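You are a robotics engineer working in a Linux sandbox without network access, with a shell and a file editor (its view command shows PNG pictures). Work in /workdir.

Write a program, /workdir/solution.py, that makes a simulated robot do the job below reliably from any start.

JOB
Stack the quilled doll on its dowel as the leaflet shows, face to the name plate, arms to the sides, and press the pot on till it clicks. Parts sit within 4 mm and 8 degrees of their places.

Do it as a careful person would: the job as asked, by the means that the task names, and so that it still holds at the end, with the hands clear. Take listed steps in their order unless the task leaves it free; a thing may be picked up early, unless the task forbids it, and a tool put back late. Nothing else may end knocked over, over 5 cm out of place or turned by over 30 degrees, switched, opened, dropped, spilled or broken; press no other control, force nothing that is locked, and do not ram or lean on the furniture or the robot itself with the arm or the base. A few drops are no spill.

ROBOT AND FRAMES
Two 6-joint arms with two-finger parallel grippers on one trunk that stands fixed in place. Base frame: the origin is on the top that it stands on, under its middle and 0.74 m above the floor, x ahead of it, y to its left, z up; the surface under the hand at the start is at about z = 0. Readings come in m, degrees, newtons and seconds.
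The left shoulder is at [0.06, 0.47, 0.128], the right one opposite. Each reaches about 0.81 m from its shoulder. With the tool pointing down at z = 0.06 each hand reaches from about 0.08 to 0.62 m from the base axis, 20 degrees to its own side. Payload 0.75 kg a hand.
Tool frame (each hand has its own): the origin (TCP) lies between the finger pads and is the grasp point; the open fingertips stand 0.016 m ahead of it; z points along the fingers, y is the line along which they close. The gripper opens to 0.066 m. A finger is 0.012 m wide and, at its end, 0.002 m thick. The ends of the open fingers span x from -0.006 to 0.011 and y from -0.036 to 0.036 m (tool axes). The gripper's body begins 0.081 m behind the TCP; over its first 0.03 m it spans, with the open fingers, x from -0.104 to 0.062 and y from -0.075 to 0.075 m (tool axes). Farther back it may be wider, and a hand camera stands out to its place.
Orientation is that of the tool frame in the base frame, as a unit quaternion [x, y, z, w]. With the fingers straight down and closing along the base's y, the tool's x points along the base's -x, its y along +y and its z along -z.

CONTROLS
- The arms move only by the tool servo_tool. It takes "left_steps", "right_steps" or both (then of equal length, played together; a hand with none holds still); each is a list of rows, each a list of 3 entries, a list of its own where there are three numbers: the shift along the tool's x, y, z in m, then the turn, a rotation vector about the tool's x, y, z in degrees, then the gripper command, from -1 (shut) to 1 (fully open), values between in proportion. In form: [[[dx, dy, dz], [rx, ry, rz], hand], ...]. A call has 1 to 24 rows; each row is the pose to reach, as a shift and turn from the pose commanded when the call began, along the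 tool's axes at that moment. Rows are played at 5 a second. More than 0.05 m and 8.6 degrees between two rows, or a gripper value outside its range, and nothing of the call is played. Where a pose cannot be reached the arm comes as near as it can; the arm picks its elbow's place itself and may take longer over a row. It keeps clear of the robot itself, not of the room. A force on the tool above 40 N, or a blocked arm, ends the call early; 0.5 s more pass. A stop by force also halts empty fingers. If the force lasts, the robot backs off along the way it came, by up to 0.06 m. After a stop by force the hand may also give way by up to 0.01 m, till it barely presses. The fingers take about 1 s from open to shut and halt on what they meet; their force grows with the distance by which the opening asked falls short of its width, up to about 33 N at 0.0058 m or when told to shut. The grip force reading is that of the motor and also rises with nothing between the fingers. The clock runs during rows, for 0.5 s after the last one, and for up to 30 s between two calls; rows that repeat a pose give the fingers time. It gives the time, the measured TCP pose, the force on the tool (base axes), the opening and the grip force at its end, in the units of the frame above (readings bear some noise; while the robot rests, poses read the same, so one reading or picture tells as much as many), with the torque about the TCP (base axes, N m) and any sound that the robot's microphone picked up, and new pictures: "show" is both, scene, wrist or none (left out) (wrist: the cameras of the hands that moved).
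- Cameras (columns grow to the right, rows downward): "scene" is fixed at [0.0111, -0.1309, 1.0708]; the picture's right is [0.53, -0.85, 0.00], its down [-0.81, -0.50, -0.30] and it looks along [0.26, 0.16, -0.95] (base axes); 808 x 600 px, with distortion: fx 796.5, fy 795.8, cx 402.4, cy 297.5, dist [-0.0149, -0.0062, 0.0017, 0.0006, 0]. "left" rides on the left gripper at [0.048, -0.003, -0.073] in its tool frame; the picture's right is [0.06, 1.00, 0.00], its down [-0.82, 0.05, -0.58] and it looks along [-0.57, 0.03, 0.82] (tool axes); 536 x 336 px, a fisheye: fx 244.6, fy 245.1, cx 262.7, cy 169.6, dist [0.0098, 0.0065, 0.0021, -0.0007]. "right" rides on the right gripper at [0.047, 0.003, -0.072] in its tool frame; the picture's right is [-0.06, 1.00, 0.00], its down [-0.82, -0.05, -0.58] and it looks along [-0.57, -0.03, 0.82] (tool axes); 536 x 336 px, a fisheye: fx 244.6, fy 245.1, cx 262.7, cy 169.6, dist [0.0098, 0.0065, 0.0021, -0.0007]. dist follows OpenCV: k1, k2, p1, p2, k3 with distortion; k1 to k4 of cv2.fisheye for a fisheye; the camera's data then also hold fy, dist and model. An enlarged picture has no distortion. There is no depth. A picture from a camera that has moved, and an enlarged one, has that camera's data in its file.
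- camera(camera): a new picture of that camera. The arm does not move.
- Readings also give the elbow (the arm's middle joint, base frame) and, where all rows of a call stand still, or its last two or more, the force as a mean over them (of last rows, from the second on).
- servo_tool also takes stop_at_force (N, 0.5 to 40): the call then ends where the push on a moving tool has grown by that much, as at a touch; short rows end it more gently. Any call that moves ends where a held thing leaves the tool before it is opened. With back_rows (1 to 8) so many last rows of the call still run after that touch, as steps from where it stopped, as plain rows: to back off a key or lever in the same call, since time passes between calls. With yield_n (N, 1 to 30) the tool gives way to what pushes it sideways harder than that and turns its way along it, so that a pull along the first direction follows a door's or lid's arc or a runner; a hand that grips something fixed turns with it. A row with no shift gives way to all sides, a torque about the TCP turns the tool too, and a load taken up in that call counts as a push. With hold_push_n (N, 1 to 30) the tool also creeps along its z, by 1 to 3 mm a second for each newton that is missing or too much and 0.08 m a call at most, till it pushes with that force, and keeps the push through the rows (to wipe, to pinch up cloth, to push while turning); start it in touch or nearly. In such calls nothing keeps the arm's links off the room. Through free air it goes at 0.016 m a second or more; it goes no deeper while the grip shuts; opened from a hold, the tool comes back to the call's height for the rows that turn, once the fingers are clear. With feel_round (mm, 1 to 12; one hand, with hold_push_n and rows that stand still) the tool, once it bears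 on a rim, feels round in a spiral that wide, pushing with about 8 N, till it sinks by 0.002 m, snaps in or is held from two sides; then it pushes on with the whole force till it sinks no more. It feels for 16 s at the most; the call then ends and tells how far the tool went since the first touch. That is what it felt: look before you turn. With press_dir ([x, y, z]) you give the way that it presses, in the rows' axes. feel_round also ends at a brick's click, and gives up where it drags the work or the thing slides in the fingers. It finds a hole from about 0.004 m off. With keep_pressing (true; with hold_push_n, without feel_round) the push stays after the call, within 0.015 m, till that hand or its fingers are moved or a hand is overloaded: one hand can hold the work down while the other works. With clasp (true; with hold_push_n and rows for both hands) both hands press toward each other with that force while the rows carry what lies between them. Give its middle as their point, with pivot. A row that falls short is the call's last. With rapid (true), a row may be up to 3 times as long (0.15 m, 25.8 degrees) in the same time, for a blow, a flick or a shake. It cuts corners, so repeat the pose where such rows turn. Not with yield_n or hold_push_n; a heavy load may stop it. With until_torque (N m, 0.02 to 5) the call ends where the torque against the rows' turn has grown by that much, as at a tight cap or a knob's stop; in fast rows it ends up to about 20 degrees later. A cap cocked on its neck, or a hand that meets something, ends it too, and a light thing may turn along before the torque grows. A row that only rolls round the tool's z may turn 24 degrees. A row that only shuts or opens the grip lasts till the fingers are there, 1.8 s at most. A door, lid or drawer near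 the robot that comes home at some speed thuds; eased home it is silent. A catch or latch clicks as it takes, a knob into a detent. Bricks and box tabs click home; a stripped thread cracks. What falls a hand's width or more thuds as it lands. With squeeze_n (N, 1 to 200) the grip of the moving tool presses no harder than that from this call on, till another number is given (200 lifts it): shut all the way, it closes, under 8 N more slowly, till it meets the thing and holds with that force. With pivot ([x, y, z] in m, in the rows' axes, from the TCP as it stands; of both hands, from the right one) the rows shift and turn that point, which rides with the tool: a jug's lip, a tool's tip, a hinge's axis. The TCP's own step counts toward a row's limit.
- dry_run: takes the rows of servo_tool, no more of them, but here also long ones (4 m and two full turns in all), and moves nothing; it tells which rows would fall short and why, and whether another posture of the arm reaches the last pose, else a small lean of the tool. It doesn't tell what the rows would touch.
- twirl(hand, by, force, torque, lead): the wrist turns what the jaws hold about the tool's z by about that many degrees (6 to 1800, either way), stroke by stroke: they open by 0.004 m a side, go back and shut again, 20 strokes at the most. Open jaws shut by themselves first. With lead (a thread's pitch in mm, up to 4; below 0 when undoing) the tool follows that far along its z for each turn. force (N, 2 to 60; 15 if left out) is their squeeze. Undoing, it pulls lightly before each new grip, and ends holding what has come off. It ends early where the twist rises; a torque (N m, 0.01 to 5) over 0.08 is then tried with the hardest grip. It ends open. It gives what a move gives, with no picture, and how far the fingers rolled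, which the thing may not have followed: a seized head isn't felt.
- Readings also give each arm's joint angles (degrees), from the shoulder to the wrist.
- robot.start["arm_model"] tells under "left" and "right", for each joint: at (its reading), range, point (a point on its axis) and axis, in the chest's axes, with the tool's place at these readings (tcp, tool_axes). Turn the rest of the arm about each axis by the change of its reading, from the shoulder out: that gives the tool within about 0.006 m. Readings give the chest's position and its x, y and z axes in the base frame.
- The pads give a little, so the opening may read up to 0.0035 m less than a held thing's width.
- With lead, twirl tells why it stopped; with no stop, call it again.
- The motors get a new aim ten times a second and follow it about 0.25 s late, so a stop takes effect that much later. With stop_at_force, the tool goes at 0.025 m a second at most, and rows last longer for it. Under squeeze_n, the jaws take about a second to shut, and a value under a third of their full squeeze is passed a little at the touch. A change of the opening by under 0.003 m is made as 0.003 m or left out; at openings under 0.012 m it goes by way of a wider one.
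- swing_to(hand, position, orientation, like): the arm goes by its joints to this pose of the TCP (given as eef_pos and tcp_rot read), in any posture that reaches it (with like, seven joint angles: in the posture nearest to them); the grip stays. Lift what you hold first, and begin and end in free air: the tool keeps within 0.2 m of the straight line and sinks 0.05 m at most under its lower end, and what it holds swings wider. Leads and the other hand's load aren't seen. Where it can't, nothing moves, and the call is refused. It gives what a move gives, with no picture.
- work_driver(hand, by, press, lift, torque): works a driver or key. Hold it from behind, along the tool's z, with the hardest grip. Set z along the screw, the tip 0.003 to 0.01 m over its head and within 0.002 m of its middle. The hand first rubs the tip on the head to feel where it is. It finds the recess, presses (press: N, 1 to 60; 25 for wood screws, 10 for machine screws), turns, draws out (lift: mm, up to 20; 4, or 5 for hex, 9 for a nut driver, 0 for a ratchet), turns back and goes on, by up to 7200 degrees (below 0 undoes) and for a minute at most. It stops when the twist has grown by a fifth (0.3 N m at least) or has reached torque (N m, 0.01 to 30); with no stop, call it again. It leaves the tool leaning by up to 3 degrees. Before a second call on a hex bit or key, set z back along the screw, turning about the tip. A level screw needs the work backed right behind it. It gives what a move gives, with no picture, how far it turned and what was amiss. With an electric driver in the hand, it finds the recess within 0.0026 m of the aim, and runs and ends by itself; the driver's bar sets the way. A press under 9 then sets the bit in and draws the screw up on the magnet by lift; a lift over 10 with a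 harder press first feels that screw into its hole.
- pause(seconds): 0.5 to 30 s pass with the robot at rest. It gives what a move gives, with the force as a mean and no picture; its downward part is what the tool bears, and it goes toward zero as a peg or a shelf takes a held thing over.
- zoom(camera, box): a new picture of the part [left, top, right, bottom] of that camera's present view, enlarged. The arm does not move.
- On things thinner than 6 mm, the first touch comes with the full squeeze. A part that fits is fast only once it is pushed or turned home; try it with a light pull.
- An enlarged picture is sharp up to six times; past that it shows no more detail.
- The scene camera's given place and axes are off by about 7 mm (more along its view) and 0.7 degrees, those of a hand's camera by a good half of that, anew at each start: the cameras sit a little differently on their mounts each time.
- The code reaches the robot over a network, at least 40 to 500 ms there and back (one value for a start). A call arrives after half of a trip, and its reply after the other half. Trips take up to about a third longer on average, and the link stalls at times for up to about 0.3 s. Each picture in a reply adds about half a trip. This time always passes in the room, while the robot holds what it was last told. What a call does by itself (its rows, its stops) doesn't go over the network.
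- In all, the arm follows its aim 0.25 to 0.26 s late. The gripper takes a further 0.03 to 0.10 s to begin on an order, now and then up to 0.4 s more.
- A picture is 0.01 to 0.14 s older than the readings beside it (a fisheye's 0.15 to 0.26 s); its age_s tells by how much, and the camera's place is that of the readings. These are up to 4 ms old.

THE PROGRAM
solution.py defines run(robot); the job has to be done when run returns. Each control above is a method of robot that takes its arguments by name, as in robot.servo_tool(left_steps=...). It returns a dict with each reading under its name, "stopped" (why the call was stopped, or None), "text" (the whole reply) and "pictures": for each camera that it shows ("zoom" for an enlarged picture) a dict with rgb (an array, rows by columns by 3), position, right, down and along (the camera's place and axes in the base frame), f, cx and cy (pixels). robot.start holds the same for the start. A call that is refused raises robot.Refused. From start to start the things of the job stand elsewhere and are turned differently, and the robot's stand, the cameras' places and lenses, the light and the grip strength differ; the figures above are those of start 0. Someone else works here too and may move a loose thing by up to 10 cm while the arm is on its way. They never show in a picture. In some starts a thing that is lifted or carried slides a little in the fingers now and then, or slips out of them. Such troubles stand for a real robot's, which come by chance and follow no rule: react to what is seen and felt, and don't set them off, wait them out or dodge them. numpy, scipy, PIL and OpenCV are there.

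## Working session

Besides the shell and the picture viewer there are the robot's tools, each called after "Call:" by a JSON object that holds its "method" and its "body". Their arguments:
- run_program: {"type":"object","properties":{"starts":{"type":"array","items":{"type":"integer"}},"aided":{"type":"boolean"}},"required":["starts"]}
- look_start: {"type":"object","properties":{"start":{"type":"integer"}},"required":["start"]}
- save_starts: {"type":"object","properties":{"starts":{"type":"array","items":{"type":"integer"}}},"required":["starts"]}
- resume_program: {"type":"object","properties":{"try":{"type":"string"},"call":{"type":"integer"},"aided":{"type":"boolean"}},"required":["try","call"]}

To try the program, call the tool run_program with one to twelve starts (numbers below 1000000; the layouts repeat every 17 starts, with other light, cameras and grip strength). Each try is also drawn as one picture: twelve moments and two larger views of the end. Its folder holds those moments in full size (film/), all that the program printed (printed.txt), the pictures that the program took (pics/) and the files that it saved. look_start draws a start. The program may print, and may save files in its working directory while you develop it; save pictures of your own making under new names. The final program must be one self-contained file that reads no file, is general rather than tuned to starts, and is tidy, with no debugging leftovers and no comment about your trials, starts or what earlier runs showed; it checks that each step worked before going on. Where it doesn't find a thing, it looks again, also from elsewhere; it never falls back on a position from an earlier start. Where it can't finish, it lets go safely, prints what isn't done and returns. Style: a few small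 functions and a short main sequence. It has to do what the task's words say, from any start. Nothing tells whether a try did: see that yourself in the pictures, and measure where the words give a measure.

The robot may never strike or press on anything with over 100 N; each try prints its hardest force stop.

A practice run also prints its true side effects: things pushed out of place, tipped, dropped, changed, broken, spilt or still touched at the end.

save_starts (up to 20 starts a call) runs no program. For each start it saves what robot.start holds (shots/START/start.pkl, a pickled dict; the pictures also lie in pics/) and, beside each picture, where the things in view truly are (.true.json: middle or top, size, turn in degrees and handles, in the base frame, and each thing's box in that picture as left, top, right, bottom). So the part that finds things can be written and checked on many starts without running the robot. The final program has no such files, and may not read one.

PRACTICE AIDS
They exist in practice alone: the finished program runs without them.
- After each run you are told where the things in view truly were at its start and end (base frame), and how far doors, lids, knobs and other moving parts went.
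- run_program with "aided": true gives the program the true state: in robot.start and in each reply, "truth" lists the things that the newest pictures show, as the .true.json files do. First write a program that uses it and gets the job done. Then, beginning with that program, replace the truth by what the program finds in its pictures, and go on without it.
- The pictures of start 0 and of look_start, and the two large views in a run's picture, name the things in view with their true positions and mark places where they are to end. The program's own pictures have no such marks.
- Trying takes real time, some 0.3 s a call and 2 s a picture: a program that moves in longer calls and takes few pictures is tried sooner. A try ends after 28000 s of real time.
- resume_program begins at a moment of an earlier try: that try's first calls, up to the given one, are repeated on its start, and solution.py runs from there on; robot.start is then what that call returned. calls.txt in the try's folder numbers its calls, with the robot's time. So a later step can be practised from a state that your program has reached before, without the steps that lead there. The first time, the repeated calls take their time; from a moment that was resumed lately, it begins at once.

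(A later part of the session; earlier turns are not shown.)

```bash
cd /workdir && cat src/d_arm.py src/f_scene.py
```

```text
# ---------------------------------------------------------------- the arms

UPPER_ARM, FOREARM, HAND_LENGTH = np.array([0.06, 0, 0.3]), 0.3, 0.2
JOINT_RANGE = np.array([(-150, -98, 25, -160, 18, -168), (150, 66, 170, 160, 121, 168)])  # with margins
SAG = np.array([0, 0.55, 0.7, 0, 0, 0])  # degrees that the joints hang below their command
PLAY = np.array([0.26, 0.44, 0.46, 0.1, 0.1, 0.1])  # and that friction holds them back
OPEN = 66 * MM
BEARING = 14  # newtons; a downward push beyond this is more than friction
WIDE = 1.4  # the least enlargement used


def tool_pose(shoulder, joints):
    q = np.moveaxis(joints, -1, 0)
    return (shift(shoulder) @ turn("z", q[0]) @ turn("y", q[1]) @ shift(UPPER_ARM) @ turn("y", q[2])
            @ shift(FOREARM * UP) @ turn("z", q[3]) @ turn("y", q[4]) @ turn("z", q[5]) @ shift(HAND_LENGTH * UP))


def joint_angles(shoulder, T):
    """Joint angles for tool pose(s); a pose beyond reach gives a stretched arm."""
    x, y, z = np.moveaxis(origin(T) - HAND_LENGTH * T[..., :3, 2] - shoulder, -1, 0)
    upper, span = np.linalg.norm(UPPER_ARM), np.sqrt(x * x + y * y + z * z)
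    rise, fall = (np.degrees(np.arccos(np.clip((a * a + span * span - b * b) / (2 * a * span), -1, 1)))
                  for a, b in ((upper, FOREARM), (FOREARM, upper)))
    swing, lean = np.degrees([np.arctan2(y, x), np.arctan2(np.hypot(x, y), z)])
    crank = np.degrees(np.arctan2(UPPER_ARM[0], UPPER_ARM[2]))
    W = turn("y", -lean - fall) @ turn("z", -swing) @ T
    twist, roll = np.degrees([np.arctan2(W[..., 1, 2], W[..., 0, 2]), np.arctan2(W[..., 2, 1], -W[..., 2, 0])])
    return np.stack([swing, lean - rise - crank, rise + fall + crank, twist, tilt_of(W), roll], -1)


def elbow_place(shoulder, joints):
    return origin(shift(shoulder) @ turn("z", joints[..., 0]) @ turn("y", joints[..., 1]) @ shift(UPPER_ARM))


def hand_turn(heading, tilt):
    """Fingers down, the camera's side toward the heading and raised by the tilt."""
    return turn("z", heading) @ turn("y", np.negative(tilt)) @ turn("x", 180)


class Arm:
    """An arm with its gripper and camera. Joint angles are as read; poses are the true ones."""

    def __init__(self, robot, side):
        self.robot, self.side, self.sign = robot, side, 1 if side == "left" else -1
        self.shoulder = np.array([0.06, 0.47 * self.sign, 0.128])
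        self.home = shift([0.27, 0.42 * self.sign, 0.25]) @ hand_turn(180, 0)
        self.offsets, self.tool = np.zeros(6), np.eye(4)  # errors of the joints and of the fingers' place
        self.slack = np.zeros(6)  # how far friction holds each joint back at present
        self.opening, self.part, self.hold = OPEN, None, None  # `hold` is the held part's pose in the hand
        self.heard_click = False
        self.read(robot.start)
        self.lens = robot.start["pictures"][side]
        self.mount = self.stated_mount = inverse(self.pose) @ camera_pose(self.lens)
        self.gain = TABLE_RGB / table_colour(self.lens["rgb"][:120, 150:390])

    def read(self, reply, at_rest=False):
        turned = spin(Rotation.from_quat(reply[f"{self.side}_tcp_rot"]).as_rotvec())
        self.joints = joint_angles(self.shoulder, shift(reply[f"{self.side}_eef_pos"]) @ turned)
        self.width, self.push = reply[f"{self.side}_width"], reply[f"{self.side}_wrist_force"][2]
        self.reply, self.at_rest = reply, at_rest
        self.heard_click |= "click" in reply["text"]

    def pose_at(self, joints):
        return tool_pose(self.shoulder, joints + self.offsets) @ self.tool

    def joints_for(self, poses):
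        return joint_angles(self.shoulder, poses @ inverse(self.tool)) - self.offsets

    @property
    def pose(self):
        return self.pose_at(self.joints)

    def servo(self, steps, **options):
        grip = float(2 * self.opening / OPEN - 1)
        rows = [[origin(T).tolist(), np.degrees(rotvec_of(T)).tolist(), grip] for T in steps]
        self.read(self.robot.servo_tool(**{f"{self.side}_steps": rows}, **options))

    def follow(self, path, **options):
        """Play up to 24 rows of joint angles, shifted so as to make up for the joints' friction."""
        path = np.array([self.joints, *path]) - SAG + self.slack
        poses, nudged = tool_pose(self.shoulder, path), tool_pose(self.shoulder, path[:, None] + 0.001 * np.eye(6))
        leads = np.zeros((len(path), 3))
        for row in range(1, len(path)):
            J = np.c_[origin(nudged[row]) - origin(poses[row]), rotvec_of(nudged[row] @ inverse(poses[row]))].T / 0.001
            lost, redo = np.zeros(6), np.linalg.pinv(J)[:, :3] @ J[:3]
            for _ in range(12):
                lost = np.clip(self.slack + path[row] - path[row - 1] + redo @ lost, -PLAY, PLAY) - self.slack
            self.slack = self.slack + lost
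            leads[row:] += J[:3] @ lost
        self.servo((inverse(poses[0]) @ shift(leads) @ poses)[1:], **options)
        if self.reply["stopped"]:
            self.slack = np.minimum(SAG, PLAY)
            raise Setback(f"the {self.side} arm {self.reply['stopped']}")

    def swing(self, *stations):
        """Go by the joints through the given sets of joint angles."""
        rows = [self.joints]
        for joints in stations:
            poses = self.pose_at(np.linspace(rows[-1], joints, 21))
            steps = inverse(poses[:-1]) @ poses[1:]
            count = 20 * max(np.linalg.norm(origin(steps), axis=1).max() / 0.028, angle_of(steps).max() / 7.5)
            rows.extend(np.linspace(rows[-1], joints, int(count) + 2)[1:])
        for first in range(0, len(rows) - 1, 23):
            self.follow(rows[first:first + 24])

    def line(self, pose, stride=0.025, **options):
        """Go straight to a pose; a turn too small for the wrist to follow is left out."""
        start = self.pose
        way, twist = origin(pose) - origin(start), rotvec_of(pose @ inverse(start))
        twist *= np.linalg.norm(twist) > 0.015
        count = min(int(max(np.linalg.norm(way) / stride, np.linalg.norm(twist) / 0.1)) + 1, 24)
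        share = np.linspace(0, 1, count + 1)[1:, None]
        self.follow(self.joints_for(moved_to(spin(share * twist) @ start, origin(start) + share * way)), **options)

    def glide(self, pose, stretch=0.02):
        """Go straight to a pose, correcting the way after each stretch; false if the hand bears on something."""
        start = self.pose
        for place in np.linspace(origin(start), origin(pose), int(apart(start, pose) / stretch) + 2)[1:]:
            self.line(moved_to(pose, place), stretch / 3)
            if self.push > BEARING and place[2] < origin(start)[2]:
                return False
        return True

    def settle(self, pose, tolerance=(MM, MM, MM)):
        """Go straight to a pose and correct what the soft joints leave over."""
        for _ in range(8):
            self.line(pose, 0.01)
            if np.linalg.norm((origin(pose) - origin(self.pose)) / tolerance) < 1 or self.push > BEARING:
                break
        if apart(pose, self.pose) > 5 * MM:
            raise Setback(f"the {self.side} hand is held back")

    def set_opening(self, opening, **options):
        self.opening = min(opening, OPEN)
        self.servo([np.eye(4)] * 2, **options)

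    def photograph(self, zoom=WIDE, middle=(268, 168)):
        if not self.at_rest:
            self.read(self.robot.pause(seconds=0.5), at_rest=True)
        half = np.array([268, 168]) / zoom
        middle = np.clip(middle, half, [536, 336] - half)
        box = np.r_[middle - half, middle + half].astype(int).tolist()
        return self.view_of(self.robot.zoom(camera=self.side, box=box)["pictures"]["zoom"])

    def look_at(self, point, span):
        """An enlarged view of about `span` metres around a point."""
        x, y, z = transform(inverse(self.pose @ self.mount), point)[0]
        off_axis = np.arctan2(np.hypot(x, y), z) * unit(np.array([x, y]))
        zoom = 536 / self.lens["f"] * np.linalg.norm([x, y, z]) / span
        return self.photograph(np.clip(zoom, WIDE, 6), [self.lens["cx"], self.lens["cy"]] + self.lens["f"] * off_axis)

    def true_camera(self, stated):
        return self.pose_at(joint_angles(self.shoulder, stated @ inverse(self.stated_mount))) @ self.mount

    def view_of(self, picture):
        view = View(picture, self.true_camera(camera_pose(picture)), self.gain)
        for side in (-1, 1):
            view.hide(transform(view.pose @ inverse(self.mount), (FINGER + [0, self.width / 2, 0]) * [1, side, 1]))
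        return view

    def without_load(self, view):
        for lathe in self.part.lathes if self.part else []:
            view.hide(transform(self.pose @ self.hold, lathe.surface(1.5 * MM)[0]))
        return view


# ---------------------------------------------------------------- the table and what is on it

PIXEL = 1.5 * MM
PLAN = np.stack(np.meshgrid(np.arange(-0.08, 0.75, PIXEL), np.arange(-0.6, 0.56, PIXEL), 12 * MM), -1)[:, :, 0]
NEAR_TABLE = grid(np.arange(0, 0.32, 0.005), np.arange(-0.5, 0.5, 0.005), [0])[None]


def plan_view(views):
    """The table from straight above: the median of what the views show of each spot."""
    layers = [view.colours_at(PLAN) for view in views]
    usual = np.nanmedian([layer[::8, ::8, 1] for layer in layers] + [0 * PLAN[::8, ::8, 0] + TABLE_RGB[1]], axis=0)
    layers = np.sort([layer * np.float32(np.nanmedian(usual / (layer[::8, ::8, 1] + 0.001))) for layer in layers], axis=0)
    middle = np.take_along_axis(layers, np.isfinite(layers).sum(0)[None] // 2, 0)[0]
    return np.where(np.isnan(middle), np.float32(TABLE_RGB), middle)


def find_shapes(score, shapes, least):
    """Poses, best first, where a map of the table is high inside one of the blocks and low around it."""
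    count = int((np.linalg.norm(shapes[0].half[:2]) + shapes[0].rounding) / PIXEL)
    steps, responses, poses = np.arange(-count - 10, count + 11) * PIXEL, [], []
    for shape in shapes:
        gap = shape.distance(grid(steps, steps, [0])).reshape(len(steps), -1).T
        inside, around = gap <= 0, (gap > 2 * PIXEL) & (gap < 9 * PIXEL)
        responses.append(cv2.filter2D(np.float32(score), -1, inside / inside.sum() - around / around.sum()))
    response = np.max(responses, axis=0)
    while response.max() > least and len(poses) < 3:
        u, v = cv2.minMaxLoc(response)[3]
        poses.append(shift(PLAN[v, u] * [1, 1, 0]) @ shapes[np.argmax([r[v, u] for r in responses])].pose)
        cv2.circle(response, (u, v), int(1.3 * count) + 3, 0, -1)
    return poses


class Block:
    """A box that stands on its pose's origin, widened all round by `rounding`."""

    def __init__(self, pose, size, rounding=0.0):
        self.pose, self.half, self.rounding = pose, np.array(size) / 2, rounding

    def distance(self, points):
        x, y, z = np.moveaxis(abs(transform(inverse(self.pose), points) - self.half * UP) - self.half, -1, 0)
        beside = np.hypot(np.maximum(x, 0), np.maximum(y, 0)) - self.rounding
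        return np.hypot(np.maximum(beside, 0), np.maximum(z, 0))


def post(place, height, radius):
    return Block(shift([*place[:2], 0]), (0, 0, height), radius)


def rectangles(length, width, yaws):
    return [Block(turn("z", yaw), (length, width, 0)) for yaw in yaws]


def blocks_of(part, pose):
    return [Block(pose @ lathe.frame @ shift(lathe.outer[0, 1] * UP), (0, 0, np.ptp(lathe.outer[:, 1])),
                  lathe.outer[:, 0].max() + 2 * MM) for lathe in part.lathes]


class Scene:
    """Where the stand, the leaflet, the boards and the parts are."""

    def __init__(self, arms):
        self.arms, self.stacked, self.loose = arms, [], {}
        self.leaflet, self.boards, self.stand = None, [], turn("z", 180)
        self.sides = cycle((turn("z", [180, 120, 240, 60, 300]) @ turn("y", 30))[:, :3, 2])  # to look from

    def map(self, views):
        plan = plan_view(views)
        paper = np.clip(5 * (plan.min(2) - 0.55), 0, 1) * (plan[..., 0] > 0.94 * plan[..., 1])
        ahead = cv2.dilate(paper, np.ones((1, 12)), anchor=(11, 0))
        feet = find_shapes(paper - np.roll(ahead, 10, 1), rectangles(0.015, 0.42, range(-24, 25, 2)), 0.15)
        if not feet or not self.map_stand(plan):
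            raise Setback("the stand or the leaflet cannot be found")
        self.leaflet = feet[0] @ shift([-0.008, 0, 0])
        self.boards = find_shapes(colour_map(plan, "cork"), rectangles(0.21, 0.19, range(0, 180, 3)), 0.4)
        plan = self.plan_without_leaflet(views)
        self.loose = {part: self.spots(plan, part) for part in LEAFLET_ORDER[len(self.stacked):]}

    def map_stand(self, plan):
        stands = find_shapes(colour_map(plan, "wood"), rectangles(0.096, 0.096, range(0, 90, 3)), 0.3)
        if stands:
            self.stand = stands[0] @ turn("z", 90 * round(yaw_of(inverse(stands[0]) @ self.stand) / 90))
        return bool(stands)

    def plan_without_leaflet(self, views):
        sheet = grid([0], np.linspace(-0.215, 0.215, 20), np.linspace(0, 0.31, 20))
        for view in views:
            view.hide(np.vstack(transform(self.leaflet @ turn("y", [29, 34]), sheet)))
        return plan_view(views)

    def spots(self, plan, part):
        """Likely places of a part in a plan view, away from the robot, the stand and the leaflet."""
        x, y, _ = np.moveaxis(transform(inverse(self.leaflet), PLAN), -1, 0)
        free = (x < 0) | (abs(y) > 0.215) & (x < 0.2)
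        for block in self.robot_blocks() + [Block(self.stand, (0.1, 0.1, 1))]:
            free &= block.distance(PLAN) > 0
        score = colour_map(plan, part.colour, 2 * part.radius / PIXEL) * free
        return [raised(pose, part.below + 4 * MM) for pose in find_shapes(score, [post((0, 0), 0, part.radius)], 0.2)]

    def seat(self, part):
        return raised(self.stand, seat_height(part))

    def at_dowel(self, pose, within=8 * MM):
        return np.linalg.norm((origin(pose) - origin(self.stand))[:2]) < within

    def clearance(self, pose):
        """How far a hand or part must rise to be clear of the things around it."""
        return max(0.04, (DOWEL_TOP + 0.03 - origin(pose)[2]) * self.at_dowel(pose, 0.045))

    def robot_blocks(self):
        return ([post((0, 0), 0.12, 0.06), post((0, 0), 1.2, 0.035)]
                + [post(arm.shoulder, height, radius) for arm in self.arms for height, radius in ((0.08, 0.115), (0.2, 0.07))])

    def obstacles(self, arm, but=None):
        """Everything that an arm could run into, save one part."""
        other = next(a for a in self.arms if a is not arm)
        blocks = self.robot_blocks() + [Block(board, (0.212, 0.192, BOARD_TOP)) for board in self.boards]
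        blocks += [Block(shift(-UP), (9, 9, 1)), Block(shift([0, -1.09, 0]), (9, 1, 1)),
                   Block(other.pose @ shift(-0.25 * UP), (0.1, 0.05, 0.27), 0.06),
                   Block(self.stand, (0.102, 0.102, BASE_TOP)), post(origin(self.stand), DOWEL_TOP, 3 * MM),
                   Block(self.leaflet @ turn("y", 28) @ shift([0.09, 0, 0]), (0.18, 0.425, 0.31)),
                   Block(self.leaflet @ shift([0.72, 0, 0]), (1, 9, 1)), Block(self.leaflet @ shift([0.58, 0, 0.33]), (1, 9, 1))]
        for part in self.stacked:
            blocks += blocks_of(part, self.seat(part))
        for part, poses in self.loose.items():
            if poses and part not in (but, arm.part):
                blocks += blocks_of(part, poses[0]) + blocks_of(part, raised(poses[0], 3 * MM))[:1]
        return blocks
```

```bash
cd /workdir && cat src/g_plan.py
```

```text
# ---------------------------------------------------------------- planning

FINGER_BALLS = np.array([(-2.4, 1, 14.8, 1.5), (5, 1, 14.8, 1.5), (-3, 2, 8, 3.5), (8, 2, 8, 3.5), (-4, 4, -3, 6),
                         (10, 4, -3, 6), (-5, 7, -18, 10), (13, 7, -18, 10), (-7, 13, -38, 16), (15, 13, -38, 16),
                         (0, 18, -62, 27)]) * MM  # x, y, z and radius
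HAND_BALLS = np.array([(0, y, -101, 26) for y in (-60, -30, 0, 30, 60)]
                      + [(53, 0, -80, 17), (35, 0, -105, 22), (-93, 10, -116, 26), (-93, -10, -116, 26),
                         (-65, 0, -124, 28), (0, 0, -135, 38), (0, 0, -175, 46), (0, 0, -210, 50)]) * MM
SIGHT_LINE = unit(np.array([-0.46, 0, 0.89]))  # from the camera past the fingertips, in the hand's axes
CRUISE = DOWEL_TOP + 0.04


def room(arm, joints, blocks, opening, load=None, ample=1.5 * MM):
    """The arm's least gap to the blocks; 1 is ample, which is more for bulkier members."""
    finger = FINGER_BALLS + [0, opening / 2, 0, 0]
    balls = np.vstack([finger, finger * [1, -1, 1, 1], HAND_BALLS])
    if load:
        balls = np.vstack([balls, np.insert(transform(arm.hold, load.points[::len(load.points) // 24]), 3, 4 * MM, 1)])
    poses = arm.pose_at(joints)
    forearm = np.linspace(elbow_place(arm.shoulder, joints), origin(poses @ shift(-HAND_LENGTH * UP)), 6, axis=-2)
    centres, radii = np.concatenate([transform(poses, balls[:, :3]), forearm], -2), np.r_[balls[:, 3], [0.04] * 6]
    gaps = np.min([block.distance(centres.reshape(-1, 3)) for block in blocks], axis=0).reshape(centres.shape[:-1])
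    return ((gaps - radii) / (ample + radii / 4)).min(-1)


def awkwardness(arm, joints, blocks, opening, load=None):
    """Small where there is room and the joints are far from their limits, infinite where it cannot be."""
    leeway = np.minimum(joints - JOINT_RANGE[0], JOINT_RANGE[1] - joints).min(-1)
    cost, within = np.full(leeway.shape, np.inf), leeway > 0
    if within.any():
        gap = room(arm, joints[within], blocks, opening, load)
        cost[within] = np.where(gap > 0, 2 * np.exp(-1.5 * abs(gap)), np.inf)
    return cost + np.exp(-np.maximum(leeway, 0) / 8)


def travel(scene, arm, goal):
    """Take the hand up, across and down to a pose, raising or drawing back the arm for more room."""
    detours = np.array([(0, -back, back - up, 0, 0, 0) for back in (0, 12, 30) for up in (0, 8, 20)])
    blocks, start, end = scene.obstacles(arm), arm.joints, arm.joints_for(goal)

    def leg(a, b):
        gap = room(arm, np.linspace(a, b, int(abs(b - a).max() / 6) + 6), blocks, arm.width, arm.part, 0.02)
        return np.linalg.norm((b - a)[..., :3], axis=-1) / 100 + 8 * np.exp(-3 * gap.min(0))

    out, back = (np.clip(arm.joints_for(raised(T, max(CRUISE - origin(T)[2], 0))) + detours, *JOINT_RANGE)
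                 for T in (arm.pose, goal))
    cost = leg(start, out)[:, None] + leg(out[:, None], back) + leg(back, end)
    i, k = np.unravel_index(cost.argmin(), cost.shape)
    arm.swing(out[i], back[k], end)


def bring(scene, arm, goal):
    """Send the other arm home, then take this one to a pose."""
    for other in scene.arms:
        if other is not arm and apart(other.pose, other.home) > 0.03:
            travel(scene, other, other.home)
    travel(scene, arm, goal)


def go_and_face(scene, point, side, part=None):
    """Bring a free hand's camera to face a point, as nearly as may be from the given side."""
    heading, tilt, distance = grid(range(0, 360, 20), range(-30, 61, 15), [0.17, 0.22, 0.28, 0.34]).T
    berth, options = post(origin(scene.stand), DOWEL_TOP, 0.08), []
    for arm in (arm for arm in scene.arms if not arm.part):
        poses = shift(point) @ hand_turn(heading, tilt) @ shift(-origin(arm.mount) - distance[:, None] * SIGHT_LINE)
        outward = -rotate(poses, SIGHT_LINE)
        sight = point + np.linspace(0.02, 0.17, 20)[:, None, None] * outward
        hidden = np.any([block.distance(sight) < 5 * MM for block in scene.obstacles(arm, part)], axis=(0, 1))
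        joints = arm.joints_for(poses)
        cost = (awkwardness(arm, joints, scene.obstacles(arm) + [berth], OPEN + 0.02) + 3 * hidden - 4 * outward @ side
                + 3 * distance + abs(joints - arm.joints).max(1) / 500 - joints[:, 2] / 200)
        options.append((cost.min(), arm, poses[cost.argmin()]))
    cost, arm, pose = min(options, key=lambda option: option[0])
    if cost == np.inf:
        raise Setback("no camera can get near enough")
    bring(scene, arm, pose)
    return arm


def grips_on(part):
    """Hand poses in the part's frame, by tilt and heading, and whether the fingers fit there."""
    tilt, heading = np.meshgrid(np.arange(-154, 155, 7), np.arange(0, 360, 10), indexing="ij")
    depth = max(17.5 * MM - part.below, 9 * MM)
    pinch = np.stack([(1.3 - 3 * np.clip(tilt / 30, -1, 1)) * MM, 0 * tilt, depth + 0 * tilt], -1)
    grips = hand_turn(heading, tilt) @ shift(-pinch)
    x, y, z = np.moveaxis(transform(inverse(grips), part.points), -1, 0) / MM
    under_finger = (z < 19) & (x > -12 + 0.31 * z) & (x < 16 - 0.41 * z)
    return grips, tilt, (abs(y) * under_finger).max(-1) < part.radius / MM + 0.5


def wide_enough(part):
    return min(2 * part.radius + 12 * MM, OPEN)


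def pick_cost(scene, arm, part, hands):
    """How awkward it is to take up or set down a part with these hand poses."""
    joints = arm.joints_for(np.array([raised(hands, height) for height in (0, 0.02, 0.04)]))
    return awkwardness(arm, joints, scene.obstacles(arm, part), wide_enough(part)).max(0)


def run_of(part):
    """How far the part travels from the tip of the dowel to its seat."""
    return DOWEL_TOP + part.below - seat_height(part)


def threading_cost(scene, arm, part, hands):
    """How awkward it is to bring a part down to these hand poses, and how far it is left to slide."""
    rises = np.linspace(run_of(part) + 20 * MM, 0, 12)
    joints = arm.joints_for(np.array([raised(hands, rise) for rise in rises]))
    cost = np.maximum.accumulate(awkwardness(arm, joints, scene.obstacles(arm, part), 2 * part.radius + 8 * MM))
    cost = np.moveaxis(cost, 0, -1) + np.where(rises <= max(rises[0] - 0.08, 0), 25 * rises, np.inf)
    return cost.min(-1), rises[cost.argmin(-1)]


def plan_grip(scene, part, pose):
    """The arm and grip with which the part can be taken up and threaded on, or else set down better."""
    grips, tilt, fits = grips_on(part)
    options = []
    for arm in scene.arms:
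        cost = pick_cost(scene, arm, part, pose @ grips) + np.where(fits, ((tilt - 20) / 60) ** 2, np.inf)
        rows = np.isfinite(cost).any(1)
        if rows.any():
            threading = np.minimum(threading_cost(scene, arm, part, scene.seat(part) @ grips[rows])[0], 10)
            cost[rows] += np.min([np.roll(threading, k // 10, 1) for k in range(0, 360, part.period or 10)], axis=0)
            options.append((cost.min(), arm, grips.reshape(-1, 4, 4)[cost.argmin()]))
    if not options:
        raise Setback(f"no hand can get at the {part.name}")
    return min(options, key=lambda option: option[0])[1:]


def lookout(scene, arm, over):
    """A hand pose near the one over the dowel from which the dowel shows past the part held."""
    across, along, rise = grid(np.linspace(-0.04, 0.04, 5), np.linspace(-0.1, 0.1, 21), [0, 0.015, 0.03]).T
    poses = shift(across[:, None] * over[:3, 1] + along[:, None] * np.cross(UP, over[:3, 1])) @ raised(over, rise)
    view = arm.without_load(arm.photograph())
    free = cv2.distanceTransform(np.uint8(np.pad(view.clear[90:-90, 20:-20], [(90, 90), (20, 20)])), cv2.DIST_L2, 3)
    dowel = grid([0], [0], np.linspace(DOWEL_TOP - 0.02, DOWEL_TOP, 24))
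    marks = transform(scene.stand, np.vstack([dowel, grid([-0.048, 0, 0.048], [-0.048, 0, 0.048], [BASE_TOP])]))
    shows = sample(np.minimum(free / 25, 1), view.project(transform(arm.pose @ inverse(poses), marks)), 0).mean(1)
    cost = awkwardness(arm, arm.joints_for(poses), scene.obstacles(arm), arm.width, arm.part)
    return poses[np.argmin(np.minimum(cost, 99) / 4 - 4 * shows + 5 * apart(poses, over))]


def resting_place(scene, arm):
    """A hand pose that stands its part on a free bit of table near the stand, as upright as may be."""
    part, blocks = arm.part, scene.obstacles(arm)
    places = grid(np.arange(0.1, 0.45, 0.03), np.arange(-0.42, 0.43, 0.03), [BOARD_TOP])
    gap = np.sort([block.distance(places) for block in blocks], axis=0)[1]
    places = places[gap > part.extent + 0.03] * [1, 1, 0]
    turns = hand_turn(*grid(range(0, 360, 30), range(-44, 45, 4)).T)
    lowest = transform(turns @ arm.hold, part.points)[..., 2].min(1)
    hands = shift(places[:, None]) @ raised(turns, MM - lowest)
    cost = (pick_cost(scene, arm, part, hands) + 4 * apart(hands, scene.stand)
            + abs(wrap(tilt_of(turns @ arm.hold), 180 if part.two_sided else 360)) / 10)
    if not np.isfinite(cost).any():
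        raise Setback(f"there is no room to set the {part.name} down")
    return hands.reshape(-1, 4, 4)[cost.argmin()]
```

```bash
cd /workdir && cat src/h_task.py; cat dev/debug.py
```

```text
# ---------------------------------------------------------------- finding things

SURVEY = [  # for the left hand: its place, its heading as seen from the shoulder, its tilt
    ((0.30, 0.30, 0.24), 30, 15), ((0.20, 0.30, 0.26), 110, 30), ((0.34, 0.32, 0.26), 150, 35),
    ((0.34, 0.18, 0.26), 110, 25), ((0.26, 0.04, 0.25), 150, 30), ((0.18, 0.14, 0.23), 100, 40),
    ((0.20, 0.20, 0.24), -40, 15), ((0.24, 0.24, 0.24), -110, 30)]


def tour(arm):
    """Take the arm over its side of the table and home again, giving a wide view at each stop."""
    for place, heading, tilt in SURVEY:
        place = np.multiply(place, [1, arm.sign, 1])
        x, y, _ = arm.shoulder - place
        arm.swing(arm.joints_for(shift(place) @ hand_turn(np.degrees(np.arctan2(y, x)) + arm.sign * heading, tilt)))
        yield arm.photograph()
    arm.swing(arm.joints_for(arm.home))


def first_survey(scene):
    """Calibrate the arms and their cameras and map the table."""
    wide, cork, fingers = ({arm: [] for arm in scene.arms} for _ in range(3))
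    for arm in scene.arms:
        for view in tour(arm):
            wide[arm].append(view.picture)
            arm.gain *= TABLE_RGB / table_colour(np.array([arm.view_of(p).colours_at(NEAR_TABLE) for p in wide[arm]]))
            fingers[arm].append(arm.photograph(2.3, (263, 135)))
            inward = cv2.distanceTransform(np.pad(cork_mask(arm.view_of(view.picture)), 1), cv2.DIST_L2, 3)
            if inward.max() > 10:
                cork[arm].append(arm.look_at(view.on_level(np.array(cv2.minMaxLoc(inward)[3]), BOARD_TOP), 0.26).picture)
    calibrate({arm: list(map(arm.view_of, wide[arm] + cork[arm])) for arm in scene.arms}, fingers)
    take_stock(scene, [arm.view_of(picture) for arm in scene.arms for picture in wide[arm]])


def survey_again(scene):
    go_home(scene)
    take_stock(scene, [view for arm in scene.arms for view in tour(arm)])


def go_home(scene):
    bring(scene, scene.arms[0], scene.arms[0].home)


def take_stock(scene, views):
    scene.map(views)
    for part in reversed(scene.loose):
        with suppress(Setback):
            examine(scene, part)
    find_name_plate(scene)


def sight_stand(scene, view):
    """Measure the stand's pose anew."""
    shape, pose = Stand(seat_height(LEAFLET_ORDER[len(scene.stacked)])), scene.stand
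    pose, share = fit_edges(view, shape, pose, (24, 16, 10, 6), firmness=(1, 1, 1e6, 1e6, 1e6, 1))
    pose, share = fit_edges(view, shape, pose, (5, 4, 3, 3), firmness=(1, 1, 1e6, 300, 300, 1))
    if share < 0.45:
        raise Setback("the stand is not where it was")
    scene.stand = shift(transform(pose, DOWEL_TOP * UP)[0] * [1, 1, 0]) @ turn("z", yaw_of(pose))


def find_stand(scene, arm):
    """Measure the stand's pose from where the arm is, or else search for it; gives the arm that saw it."""
    for _ in range(5):
        with suppress(Setback):
            sight_stand(scene, arm.without_load(arm.look_at(origin(scene.stand) + 0.06 * UP, 0.24)))
            return arm
        arm = go_and_face(scene, origin(scene.stand), next(scene.sides))
        scene.map_stand(plan_view([arm.photograph()]))
    raise Setback("the stand cannot be found")


def find_name_plate(scene):
    """Look at the stand's sides in turn, and give it the one with the brass plate as its front."""
    plate = grid([BASE_HALF + MM], np.linspace(-0.02, 0.02, 30), np.linspace(0.011, 0.019, 6))
    for _ in range(8):
        arm = find_stand(scene, go_and_face(scene, transform(scene.stand, plate).mean(0), unit(scene.stand[:3, 0] + 0.7 * UP)))
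        points = transform(scene.stand, plate)
        view = arm.look_at(points.mean(0), 0.15)
        strips = points + np.linspace(-4 * MM, 4 * MM, 17)[:, None, None] * scene.stand[:3, 0]
        if colour_map(np.nan_to_num(view.colours_at(strips)), "brass").mean(1).max() > 0.4:
            return
        scene.stand = scene.stand @ turn("z", 90)
    raise Setback("the name plate cannot be found")


def sight_part(scene, arm, part, guess, margin):
    """Measure the pose of a part that is at rest, from where the arm is."""
    rivals = [ARMS] if part is BODICE and not scene.at_dowel(guess) else []
    pose = locate(arm.look_at(origin(guess), 2 * (part.extent + margin)), part, guess, rivals)
    if tilt_of(pose) < 4:
        pose = moved_to(turn("z", yaw_of(pose)), origin(pose))
    scene.loose[part] = [pose]
    return pose


def examine(scene, part):
    """Look closely at and around the places where the part may be, and give its pose."""
    for guess in scene.loose[part]:
        arm = go_and_face(scene, origin(guess), next(scene.sides), part)
        with suppress(Setback):
            return sight_part(scene, arm, part, guess, 0.025)
        for spot in scene.spots(scene.plan_without_leaflet([arm.photograph()]), part):
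            with suppress(Setback):
                return sight_part(scene, arm, part, spot, 0.025)
    raise Setback(f"the {part.name} cannot be found")


# ---------------------------------------------------------------- handling parts

SQUEEZE = 16


def measure_hold(arm):
    """See how the part sits in the fingers."""
    if arm.width < 3 * MM:
        raise Setback(f"the {arm.part.name} is not in the fingers")
    view = arm.look_at(origin(arm.pose @ arm.hold), 2 * arm.part.extent + 0.025)
    hand = view.pose @ inverse(arm.mount)
    arm.hold = inverse(hand) @ locate(view, arm.part, hand @ arm.hold)


def approach(scene, part):
    """Bring a hand over the part: gives the arm, the part's pose as seen from there, and the grip."""
    pose = scene.loose[part][0]
    for _ in range(3):
        arm, grip = plan_grip(scene, part, pose)
        bring(scene, arm, raised(pose @ grip, scene.clearance(pose)))
        planned, pose = pose, sight_part(scene, arm, part, pose, 0.018)
        if apart(planned, pose) < 5 * MM and difference(part, planned, pose) < 6:
            return arm, pose, moved_to(planned, origin(pose)) @ grip
    raise Setback(f"the {part.name} does not lie still")


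def pick_up(scene, part):
    arm, pose, hand = approach(scene, part)
    arm.set_opening(wide_enough(part))
    arm.settle(raised(hand, part.above + 7 * MM), (1.5 * MM, 1.5 * MM, 3 * MM))
    arm.settle(hand, (1.5 * MM, 1.5 * MM, MM))
    arm.part, arm.hold = part, inverse(arm.pose) @ pose
    arm.set_opening(0, squeeze_n=SQUEEZE)
    rise(scene, arm)
    measure_hold(arm)
    return arm


def rise(scene, arm):
    arm.glide(raised(arm.pose, scene.clearance(arm.pose)), 0.02 if arm.part and scene.at_dowel(arm.pose, 0.03) else 0.06)


def let_go(scene, arm):
    """Open the fingers a little, draw them back and lift the hand clear."""
    scene.loose[arm.part], arm.part = [arm.pose @ arm.hold], None
    arm.set_opening(arm.width + 9 * MM)
    arm.line(arm.pose @ shift(-0.025 * UP), 0.01)
    rise(scene, arm)
    arm.opening = OPEN


def over_seat(scene, arm, height):
    """The nearest hand pose that holds the part in line with the dowel, this high over its seat."""
    return raised(turned_like(arm.part, scene.seat(arm.part), arm.pose @ arm.hold), height) @ inverse(arm.hold)


def carry_to_dowel(scene, arm):
    """Take the part to where the dowel shows past it; true if the dowel is seen where it was."""
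    part = arm.part
    hands = scene.seat(part) @ turn("z", np.arange(0, 360, part.period or 10)) @ inverse(arm.hold)
    cost = threading_cost(scene, arm, part, hands)[0]
    if cost.min() == np.inf:
        raise Setback(f"the {part.name} needs another grip")
    travel(scene, arm, lookout(scene, arm, raised(hands[cost.argmin()], run_of(part) + 18 * MM)))
    measure_hold(arm)
    with suppress(Setback):
        sight_stand(scene, arm.without_load(arm.look_at(origin(scene.stand) + 0.12 * UP, 0.16)))
        return True
    find_stand(scene, arm)
    return False


def enter_tip(scene, arm):
    """Lower the part onto the tip of the dowel; true if it has gone on."""
    part, tip = arm.part, run_of(arm.part)
    arm.settle(over_seat(scene, arm, tip + 14 * MM), (2 * MM, 2 * MM, 5 * MM))
    measure_hold(arm)
    arm.line(over_seat(scene, arm, tip + 7 * MM))
    arm.settle(over_seat(scene, arm, tip + 3 * MM), (1.1 * MM, 1.1 * MM, 4 * MM))
    arm.glide(over_seat(scene, arm, tip - 6 * MM), 4 * MM)
    measure_hold(arm)
    pose = arm.pose @ arm.hold
    return scene.at_dowel(pose, 3 * MM) and origin(pose)[2] < seat_height(part) + tip - 3 * MM and tilt_of(pose) < 10


def guide_down(scene, arm):
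    """Take the part down the dowel as far as the hand can follow."""
    slide = threading_cost(scene, arm, arm.part, over_seat(scene, arm, 0)[None])[1][0]
    arm.glide(over_seat(scene, arm, min(slide + MM, run_of(arm.part) - 12 * MM)))


def press_home(scene, arm):
    """Push the pot straight down till it clicks."""
    arm.set_opening(0, squeeze_n=200)
    for _ in range(20):
        if arm.heard_click or arm.push > 34:
            break
        arm.line(over_seat(scene, arm, origin(arm.pose @ arm.hold)[2] - seat_height(POT) - 1.2 * MM))
    if not arm.heard_click:
        raise Setback("the pot has not clicked")


def thread_on(scene, arm):
    for _ in range(4):
        if carry_to_dowel(scene, arm):
            if enter_tip(scene, arm):
                return press_home(scene, arm) if arm.part is POT else guide_down(scene, arm)
            rise(scene, arm)
    raise Setback(f"the {arm.part.name} does not go on the dowel")


def free_hands(scene):
    """After a setback: lift the hands clear and stand what they still hold on the table."""
    for arm in scene.arms:
        if apart(arm.pose, arm.home) > 0.03:
            rise(scene, arm)
        if arm.part and arm.width > 3 * MM:
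            with suppress(Setback):
                measure_hold(arm)
            hand = resting_place(scene, arm)
            travel(scene, arm, raised(hand, 0.04))
            arm.glide(hand, 0.01)
            let_go(scene, arm)
        elif arm.part:
            scene.loose[arm.part] += [moved_to(np.eye(4), origin(arm.pose) * [1, 1, 0])]
        arm.part, arm.opening = None, OPEN


def is_seated(scene, part):
    """Look at the doll; true if the part is in its place."""
    arm = find_stand(scene, go_and_face(scene, origin(scene.seat(part)), next(scene.sides), part))
    seat = scene.seat(part)
    try:
        pose = locate(arm.look_at(origin(seat), 2 * part.extent + 0.04), part, seat)
    except Setback:
        return False
    if origin(pose)[2] > origin(seat)[2] - 5 * MM:
        scene.loose[part] = [pose]
    return (apart(seat, pose) < 5 * MM and difference(part, seat, pose) < (5 if part.period else 12)
            and (part is not POT or any(arm.heard_click for arm in scene.arms)))


def add_part(scene, part):
    """Work on a part till it is seen in its place on the dowel."""
    for attempt in range(9):
        try:
            if attempt % 3 == 2:
                survey_again(scene)
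            if attempt or not scene.loose[part]:
                examine(scene, part)
            arm = pick_up(scene, part)
            thread_on(scene, arm)
            let_go(scene, arm)
        except Setback as setback:
            print(f"Setback: {setback}.")
            free_hands(scene)
        if is_seated(scene, part):
            del scene.loose[part]
            return scene.stacked.append(part)
    raise Setback(f"the {part.name} could not be put in its place")


def run(robot):
    scene = Scene([Arm(robot, "left"), Arm(robot, "right")])
    for arm in scene.arms:
        arm.line(arm.home)
    first_survey(scene)
    for part in LEAFLET_ORDER:
        add_part(scene, part)
    go_home(scene)




import traceback
DBG = {'t0': time.time(), 'TH': {}, 'calls': 0, 'scene': None, 'ims': [], 'fits': []}
def bgr(rgb): return np.clip(np.nan_to_num(rgb)[:, :, ::-1] * 255, 0, 255).astype(np.uint8).copy()
def fmt(T): return '(%.1f %.1f %.1f) t%.1f y%.1f' % (*(origin(T) * 1000), tilt_of(T), yaw_of(T))
def tru(name):
    t = DBG['TH'].get(name); return '' if not t else '%s t%s y%.0f' % (np.round(np.array(t['centre']) * 1000).astype(int), t['tilt'], wrap(t['yaw'] - 90))
def overlay(view, shape, T, tag):
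    im = bgr(view.rgb * (0.7 + 0.3 * view.clear[..., None]) + 0.12 * (1 - view.clear[..., None]) * [1, 0, 0])
    if T is not None:
        for u in view.project(transform(T, shape.outline(origin(inverse(T) @ view.pose))[0])): cv2.circle(im, tuple(np.int32(np.clip(u, -999, 9999) * 16)), 16, (0, 255, 0), -1, cv2.LINE_AA, 4)
    cv2.imwrite('o_%04d_%s.jpg' % (DBG['calls'], tag.replace(' ', '_')), im)
def keepfit(kind, view, *a):
    p = dict(view.picture); p['rgb'] = cv2.imencode('.jpg', p['rgb'][:, :, ::-1], [1, 96, cv2.IMWRITE_JPEG_SAMPLING_FACTOR, cv2.IMWRITE_JPEG_SAMPLING_FACTOR_444])[1]
    with open('fits.pkl', 'ab') as f: pickle.dump((DBG['calls'], kind, p, view.pose, (view.shades ** 2).mean((0, 1), dtype=float) / view.picture['rgb'].mean((0, 1)), cv2.imencode('.png', np.uint8(view.clear))[1], a), f)
def hook(name, after=None, owner=None):
    f = getattr(owner, name) if owner else globals().get(name)
    if f is None: return
    def g(*a, **k):
        try: r = f(*a, **k)
        except Setback as e:
            if not getattr(e, 'told', 0): log(DBG['calls'], '!!', name, e, DBG.pop('fit', '')); e.told = 1
            if name == 'sight_stand': overlay(*DBG['stand'][:3], 'FAIL stand'); keepfit('stand', a[1], len(a[0].stacked), a[0].stand, None)
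            if name == 'locate': overlay(a[0], None, None, 'FAIL ' + a[1].name); keepfit('part', a[0], LEAFLET_ORDER.index(a[1]), a[2], None, DBG['TH'].get(TRUE[a[1]]), caller())
            raise
        if after: after(r, *a, **k)
        return r
    setattr(owner, name, g) if owner else globals().__setitem__(name, g)
def caller(): return [f.name for f in traceback.extract_stack() if f.name not in ('g', '_loc', 'sight_part', 'caller')][-1]
def _loc(r, view, part, guess, *a, **k):
    who = caller(); keepfit('part', view, LEAFLET_ORDER.index(part), guess, r, DBG['TH'].get(TRUE[part]), who)
    overlay(view, part, r, who + ' ' + part.name); log(DBG['calls'], ' ', who, fmt(r), 'share %.2f fit %s' % (fit_edges(view, part, r, (2,))[1], DBG.pop('fit', '')), tru(TRUE[part]))
def _fit(r, view, shape, pose, *a, **k):
    if isinstance(shape, Stand): DBG['stand'] = (view, shape, *r)
def _stand(r, scene, arm, *a):
    view, shape, T, share = DBG['stand']; overlay(view, shape, T, 'stand'); keepfit('stand', view, len(scene.stacked), T); log(DBG['calls'], '  stand', fmt(scene.stand), 'tilt %.1f share %.2f' % (tilt_of(T), share), tru('doll stand'))
def _map(r, scene, views):
    DBG['scene'] = scene; cv2.imwrite('o_%04d_plan.jpg' % DBG['calls'], bgr(plan_view(views)))
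    log(DBG['calls'], 'map leaflet', fmt(scene.leaflet), 'stand', fmt(scene.stand), {p.colour: [(origin(T)[:2] * 1000).astype(int).tolist() for T in l] for p, l in scene.loose.items()})
def _cal(r, views, *a):
    for arm in views: log('cal', arm.offsets.round(1), (origin(inverse(arm.stated_mount) @ arm.mount) * 1000).round(1), (origin(arm.tool) * 1000).round(1))
def _plan(r, scene, part, pose, *a):
    g = r[1]; log(DBG['calls'], 'PLAN', part.name, 'pick %.2f' % pick_cost(scene, r[0], part, (pose @ g)[None])[0], r[0].side, 'tilt %.0f' % np.degrees(np.arctan2(g[2, 0], -g[2, 2])), 'heading %.0f' % wrap(yaw_of(g) + 180), r[0].joints_for(pose @ g).round())
    with open('scenes.pkl', 'ab') as f: pickle.dump((LEAFLET_ORDER.index(part), pose, scene.stand, scene.leaflet, scene.boards, {LEAFLET_ORDER.index(p): l for p, l in scene.loose.items()}), f)
def _line(r, arm, pose, *a, **k):
    if VERBOSE: log(DBG['calls'], '     line z%.1f err' % (origin(pose)[2] * 1000), ((origin(arm.pose) - origin(pose)) * 1000).round(1), 'F', arm.reply[arm.side + '_wrist_force'], arm.width)
hook('locate', _loc); hook('fit_edges', _fit); hook('sight_stand', _stand); hook('map', _map, Scene); hook('calibrate', _cal); hook('plan_grip', _plan); hook('line', _line, Arm)
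hook('measure_hold', lambda r, arm: log('      hold', (origin(arm.hold) * 1000).round(1), 'axis', np.degrees(np.arcsin(arm.hold[:2, 2])).round(1), 'w', arm.width, arm.reply[arm.side + '_gripper_force']))
hook('best_fit', lambda r, *a: DBG.setdefault('fit', []).append(round(float(r[0]), 2))); hook('enter_tip', lambda r, *a: r or log('!! MISSED TIP')); hook('is_seated', lambda r, sc, p: log('  SEATED' if r else '!! NOT SEATED', p.name, *[(((origin(T) - origin(sc.seat(p))) * 1000).round(1).tolist(), float(difference(p, sc.seat(p), T).round(1))) for T in sc.loose[p][:1]], 't=%d' % (time.time() - DBG['t0'])))
for _n in ('find_stand', 'free_hands', 'examine', 'pick_up', 'thread_on', 'find_name_plate', 'travel', 'go_and_face', 'set_down', 'add_part', 'check_seated', 'press_home'): hook(_n)
VERBOSE = True; MAXCALLS = 900
_run = run
def run(robot):
    class Spy:
        def __getattr__(s, name):
            f = getattr(robot, name)
            if name in ('start', 'Refused'): return f
            def g(**k):
                if DBG['calls'] > MAXCALLS: raise KeyboardInterrupt
                r = f(**k); DBG['calls'] += 1; new = things(r); held = [TRUE[a.part] for a in DBG['scene'].arms if a.part] if DBG['scene'] else []
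                for n, x in new.items():
                    o = DBG['TH'].get(n)
                    if o and n not in held and np.linalg.norm(np.subtract(x['centre'], o['centre'])) > 0.0025: log(DBG['calls'], '## MOVED', n, o['centre'], x['centre'], x['tilt'])
                DBG['TH'].update(new)
                extra = [l for l in r['text'].split('\n') if not l.startswith(('left_', 'right_', 'time_s', 'chest', 'head pan')) and 'joints allow' not in l and name != 'zoom']
                if extra: log(DBG['calls'], '   TEXT', extra)
                return r
            return g
    DBG['TH'].update(things(robot.start)); t = time.time()
    try: _run(Spy())
    except (Exception, KeyboardInterrupt): log(traceback.format_exc()[-1500:]); print('EXC')
    log('real time %.0f cpu %.0f' % (time.time() - t, time.process_time()))
```

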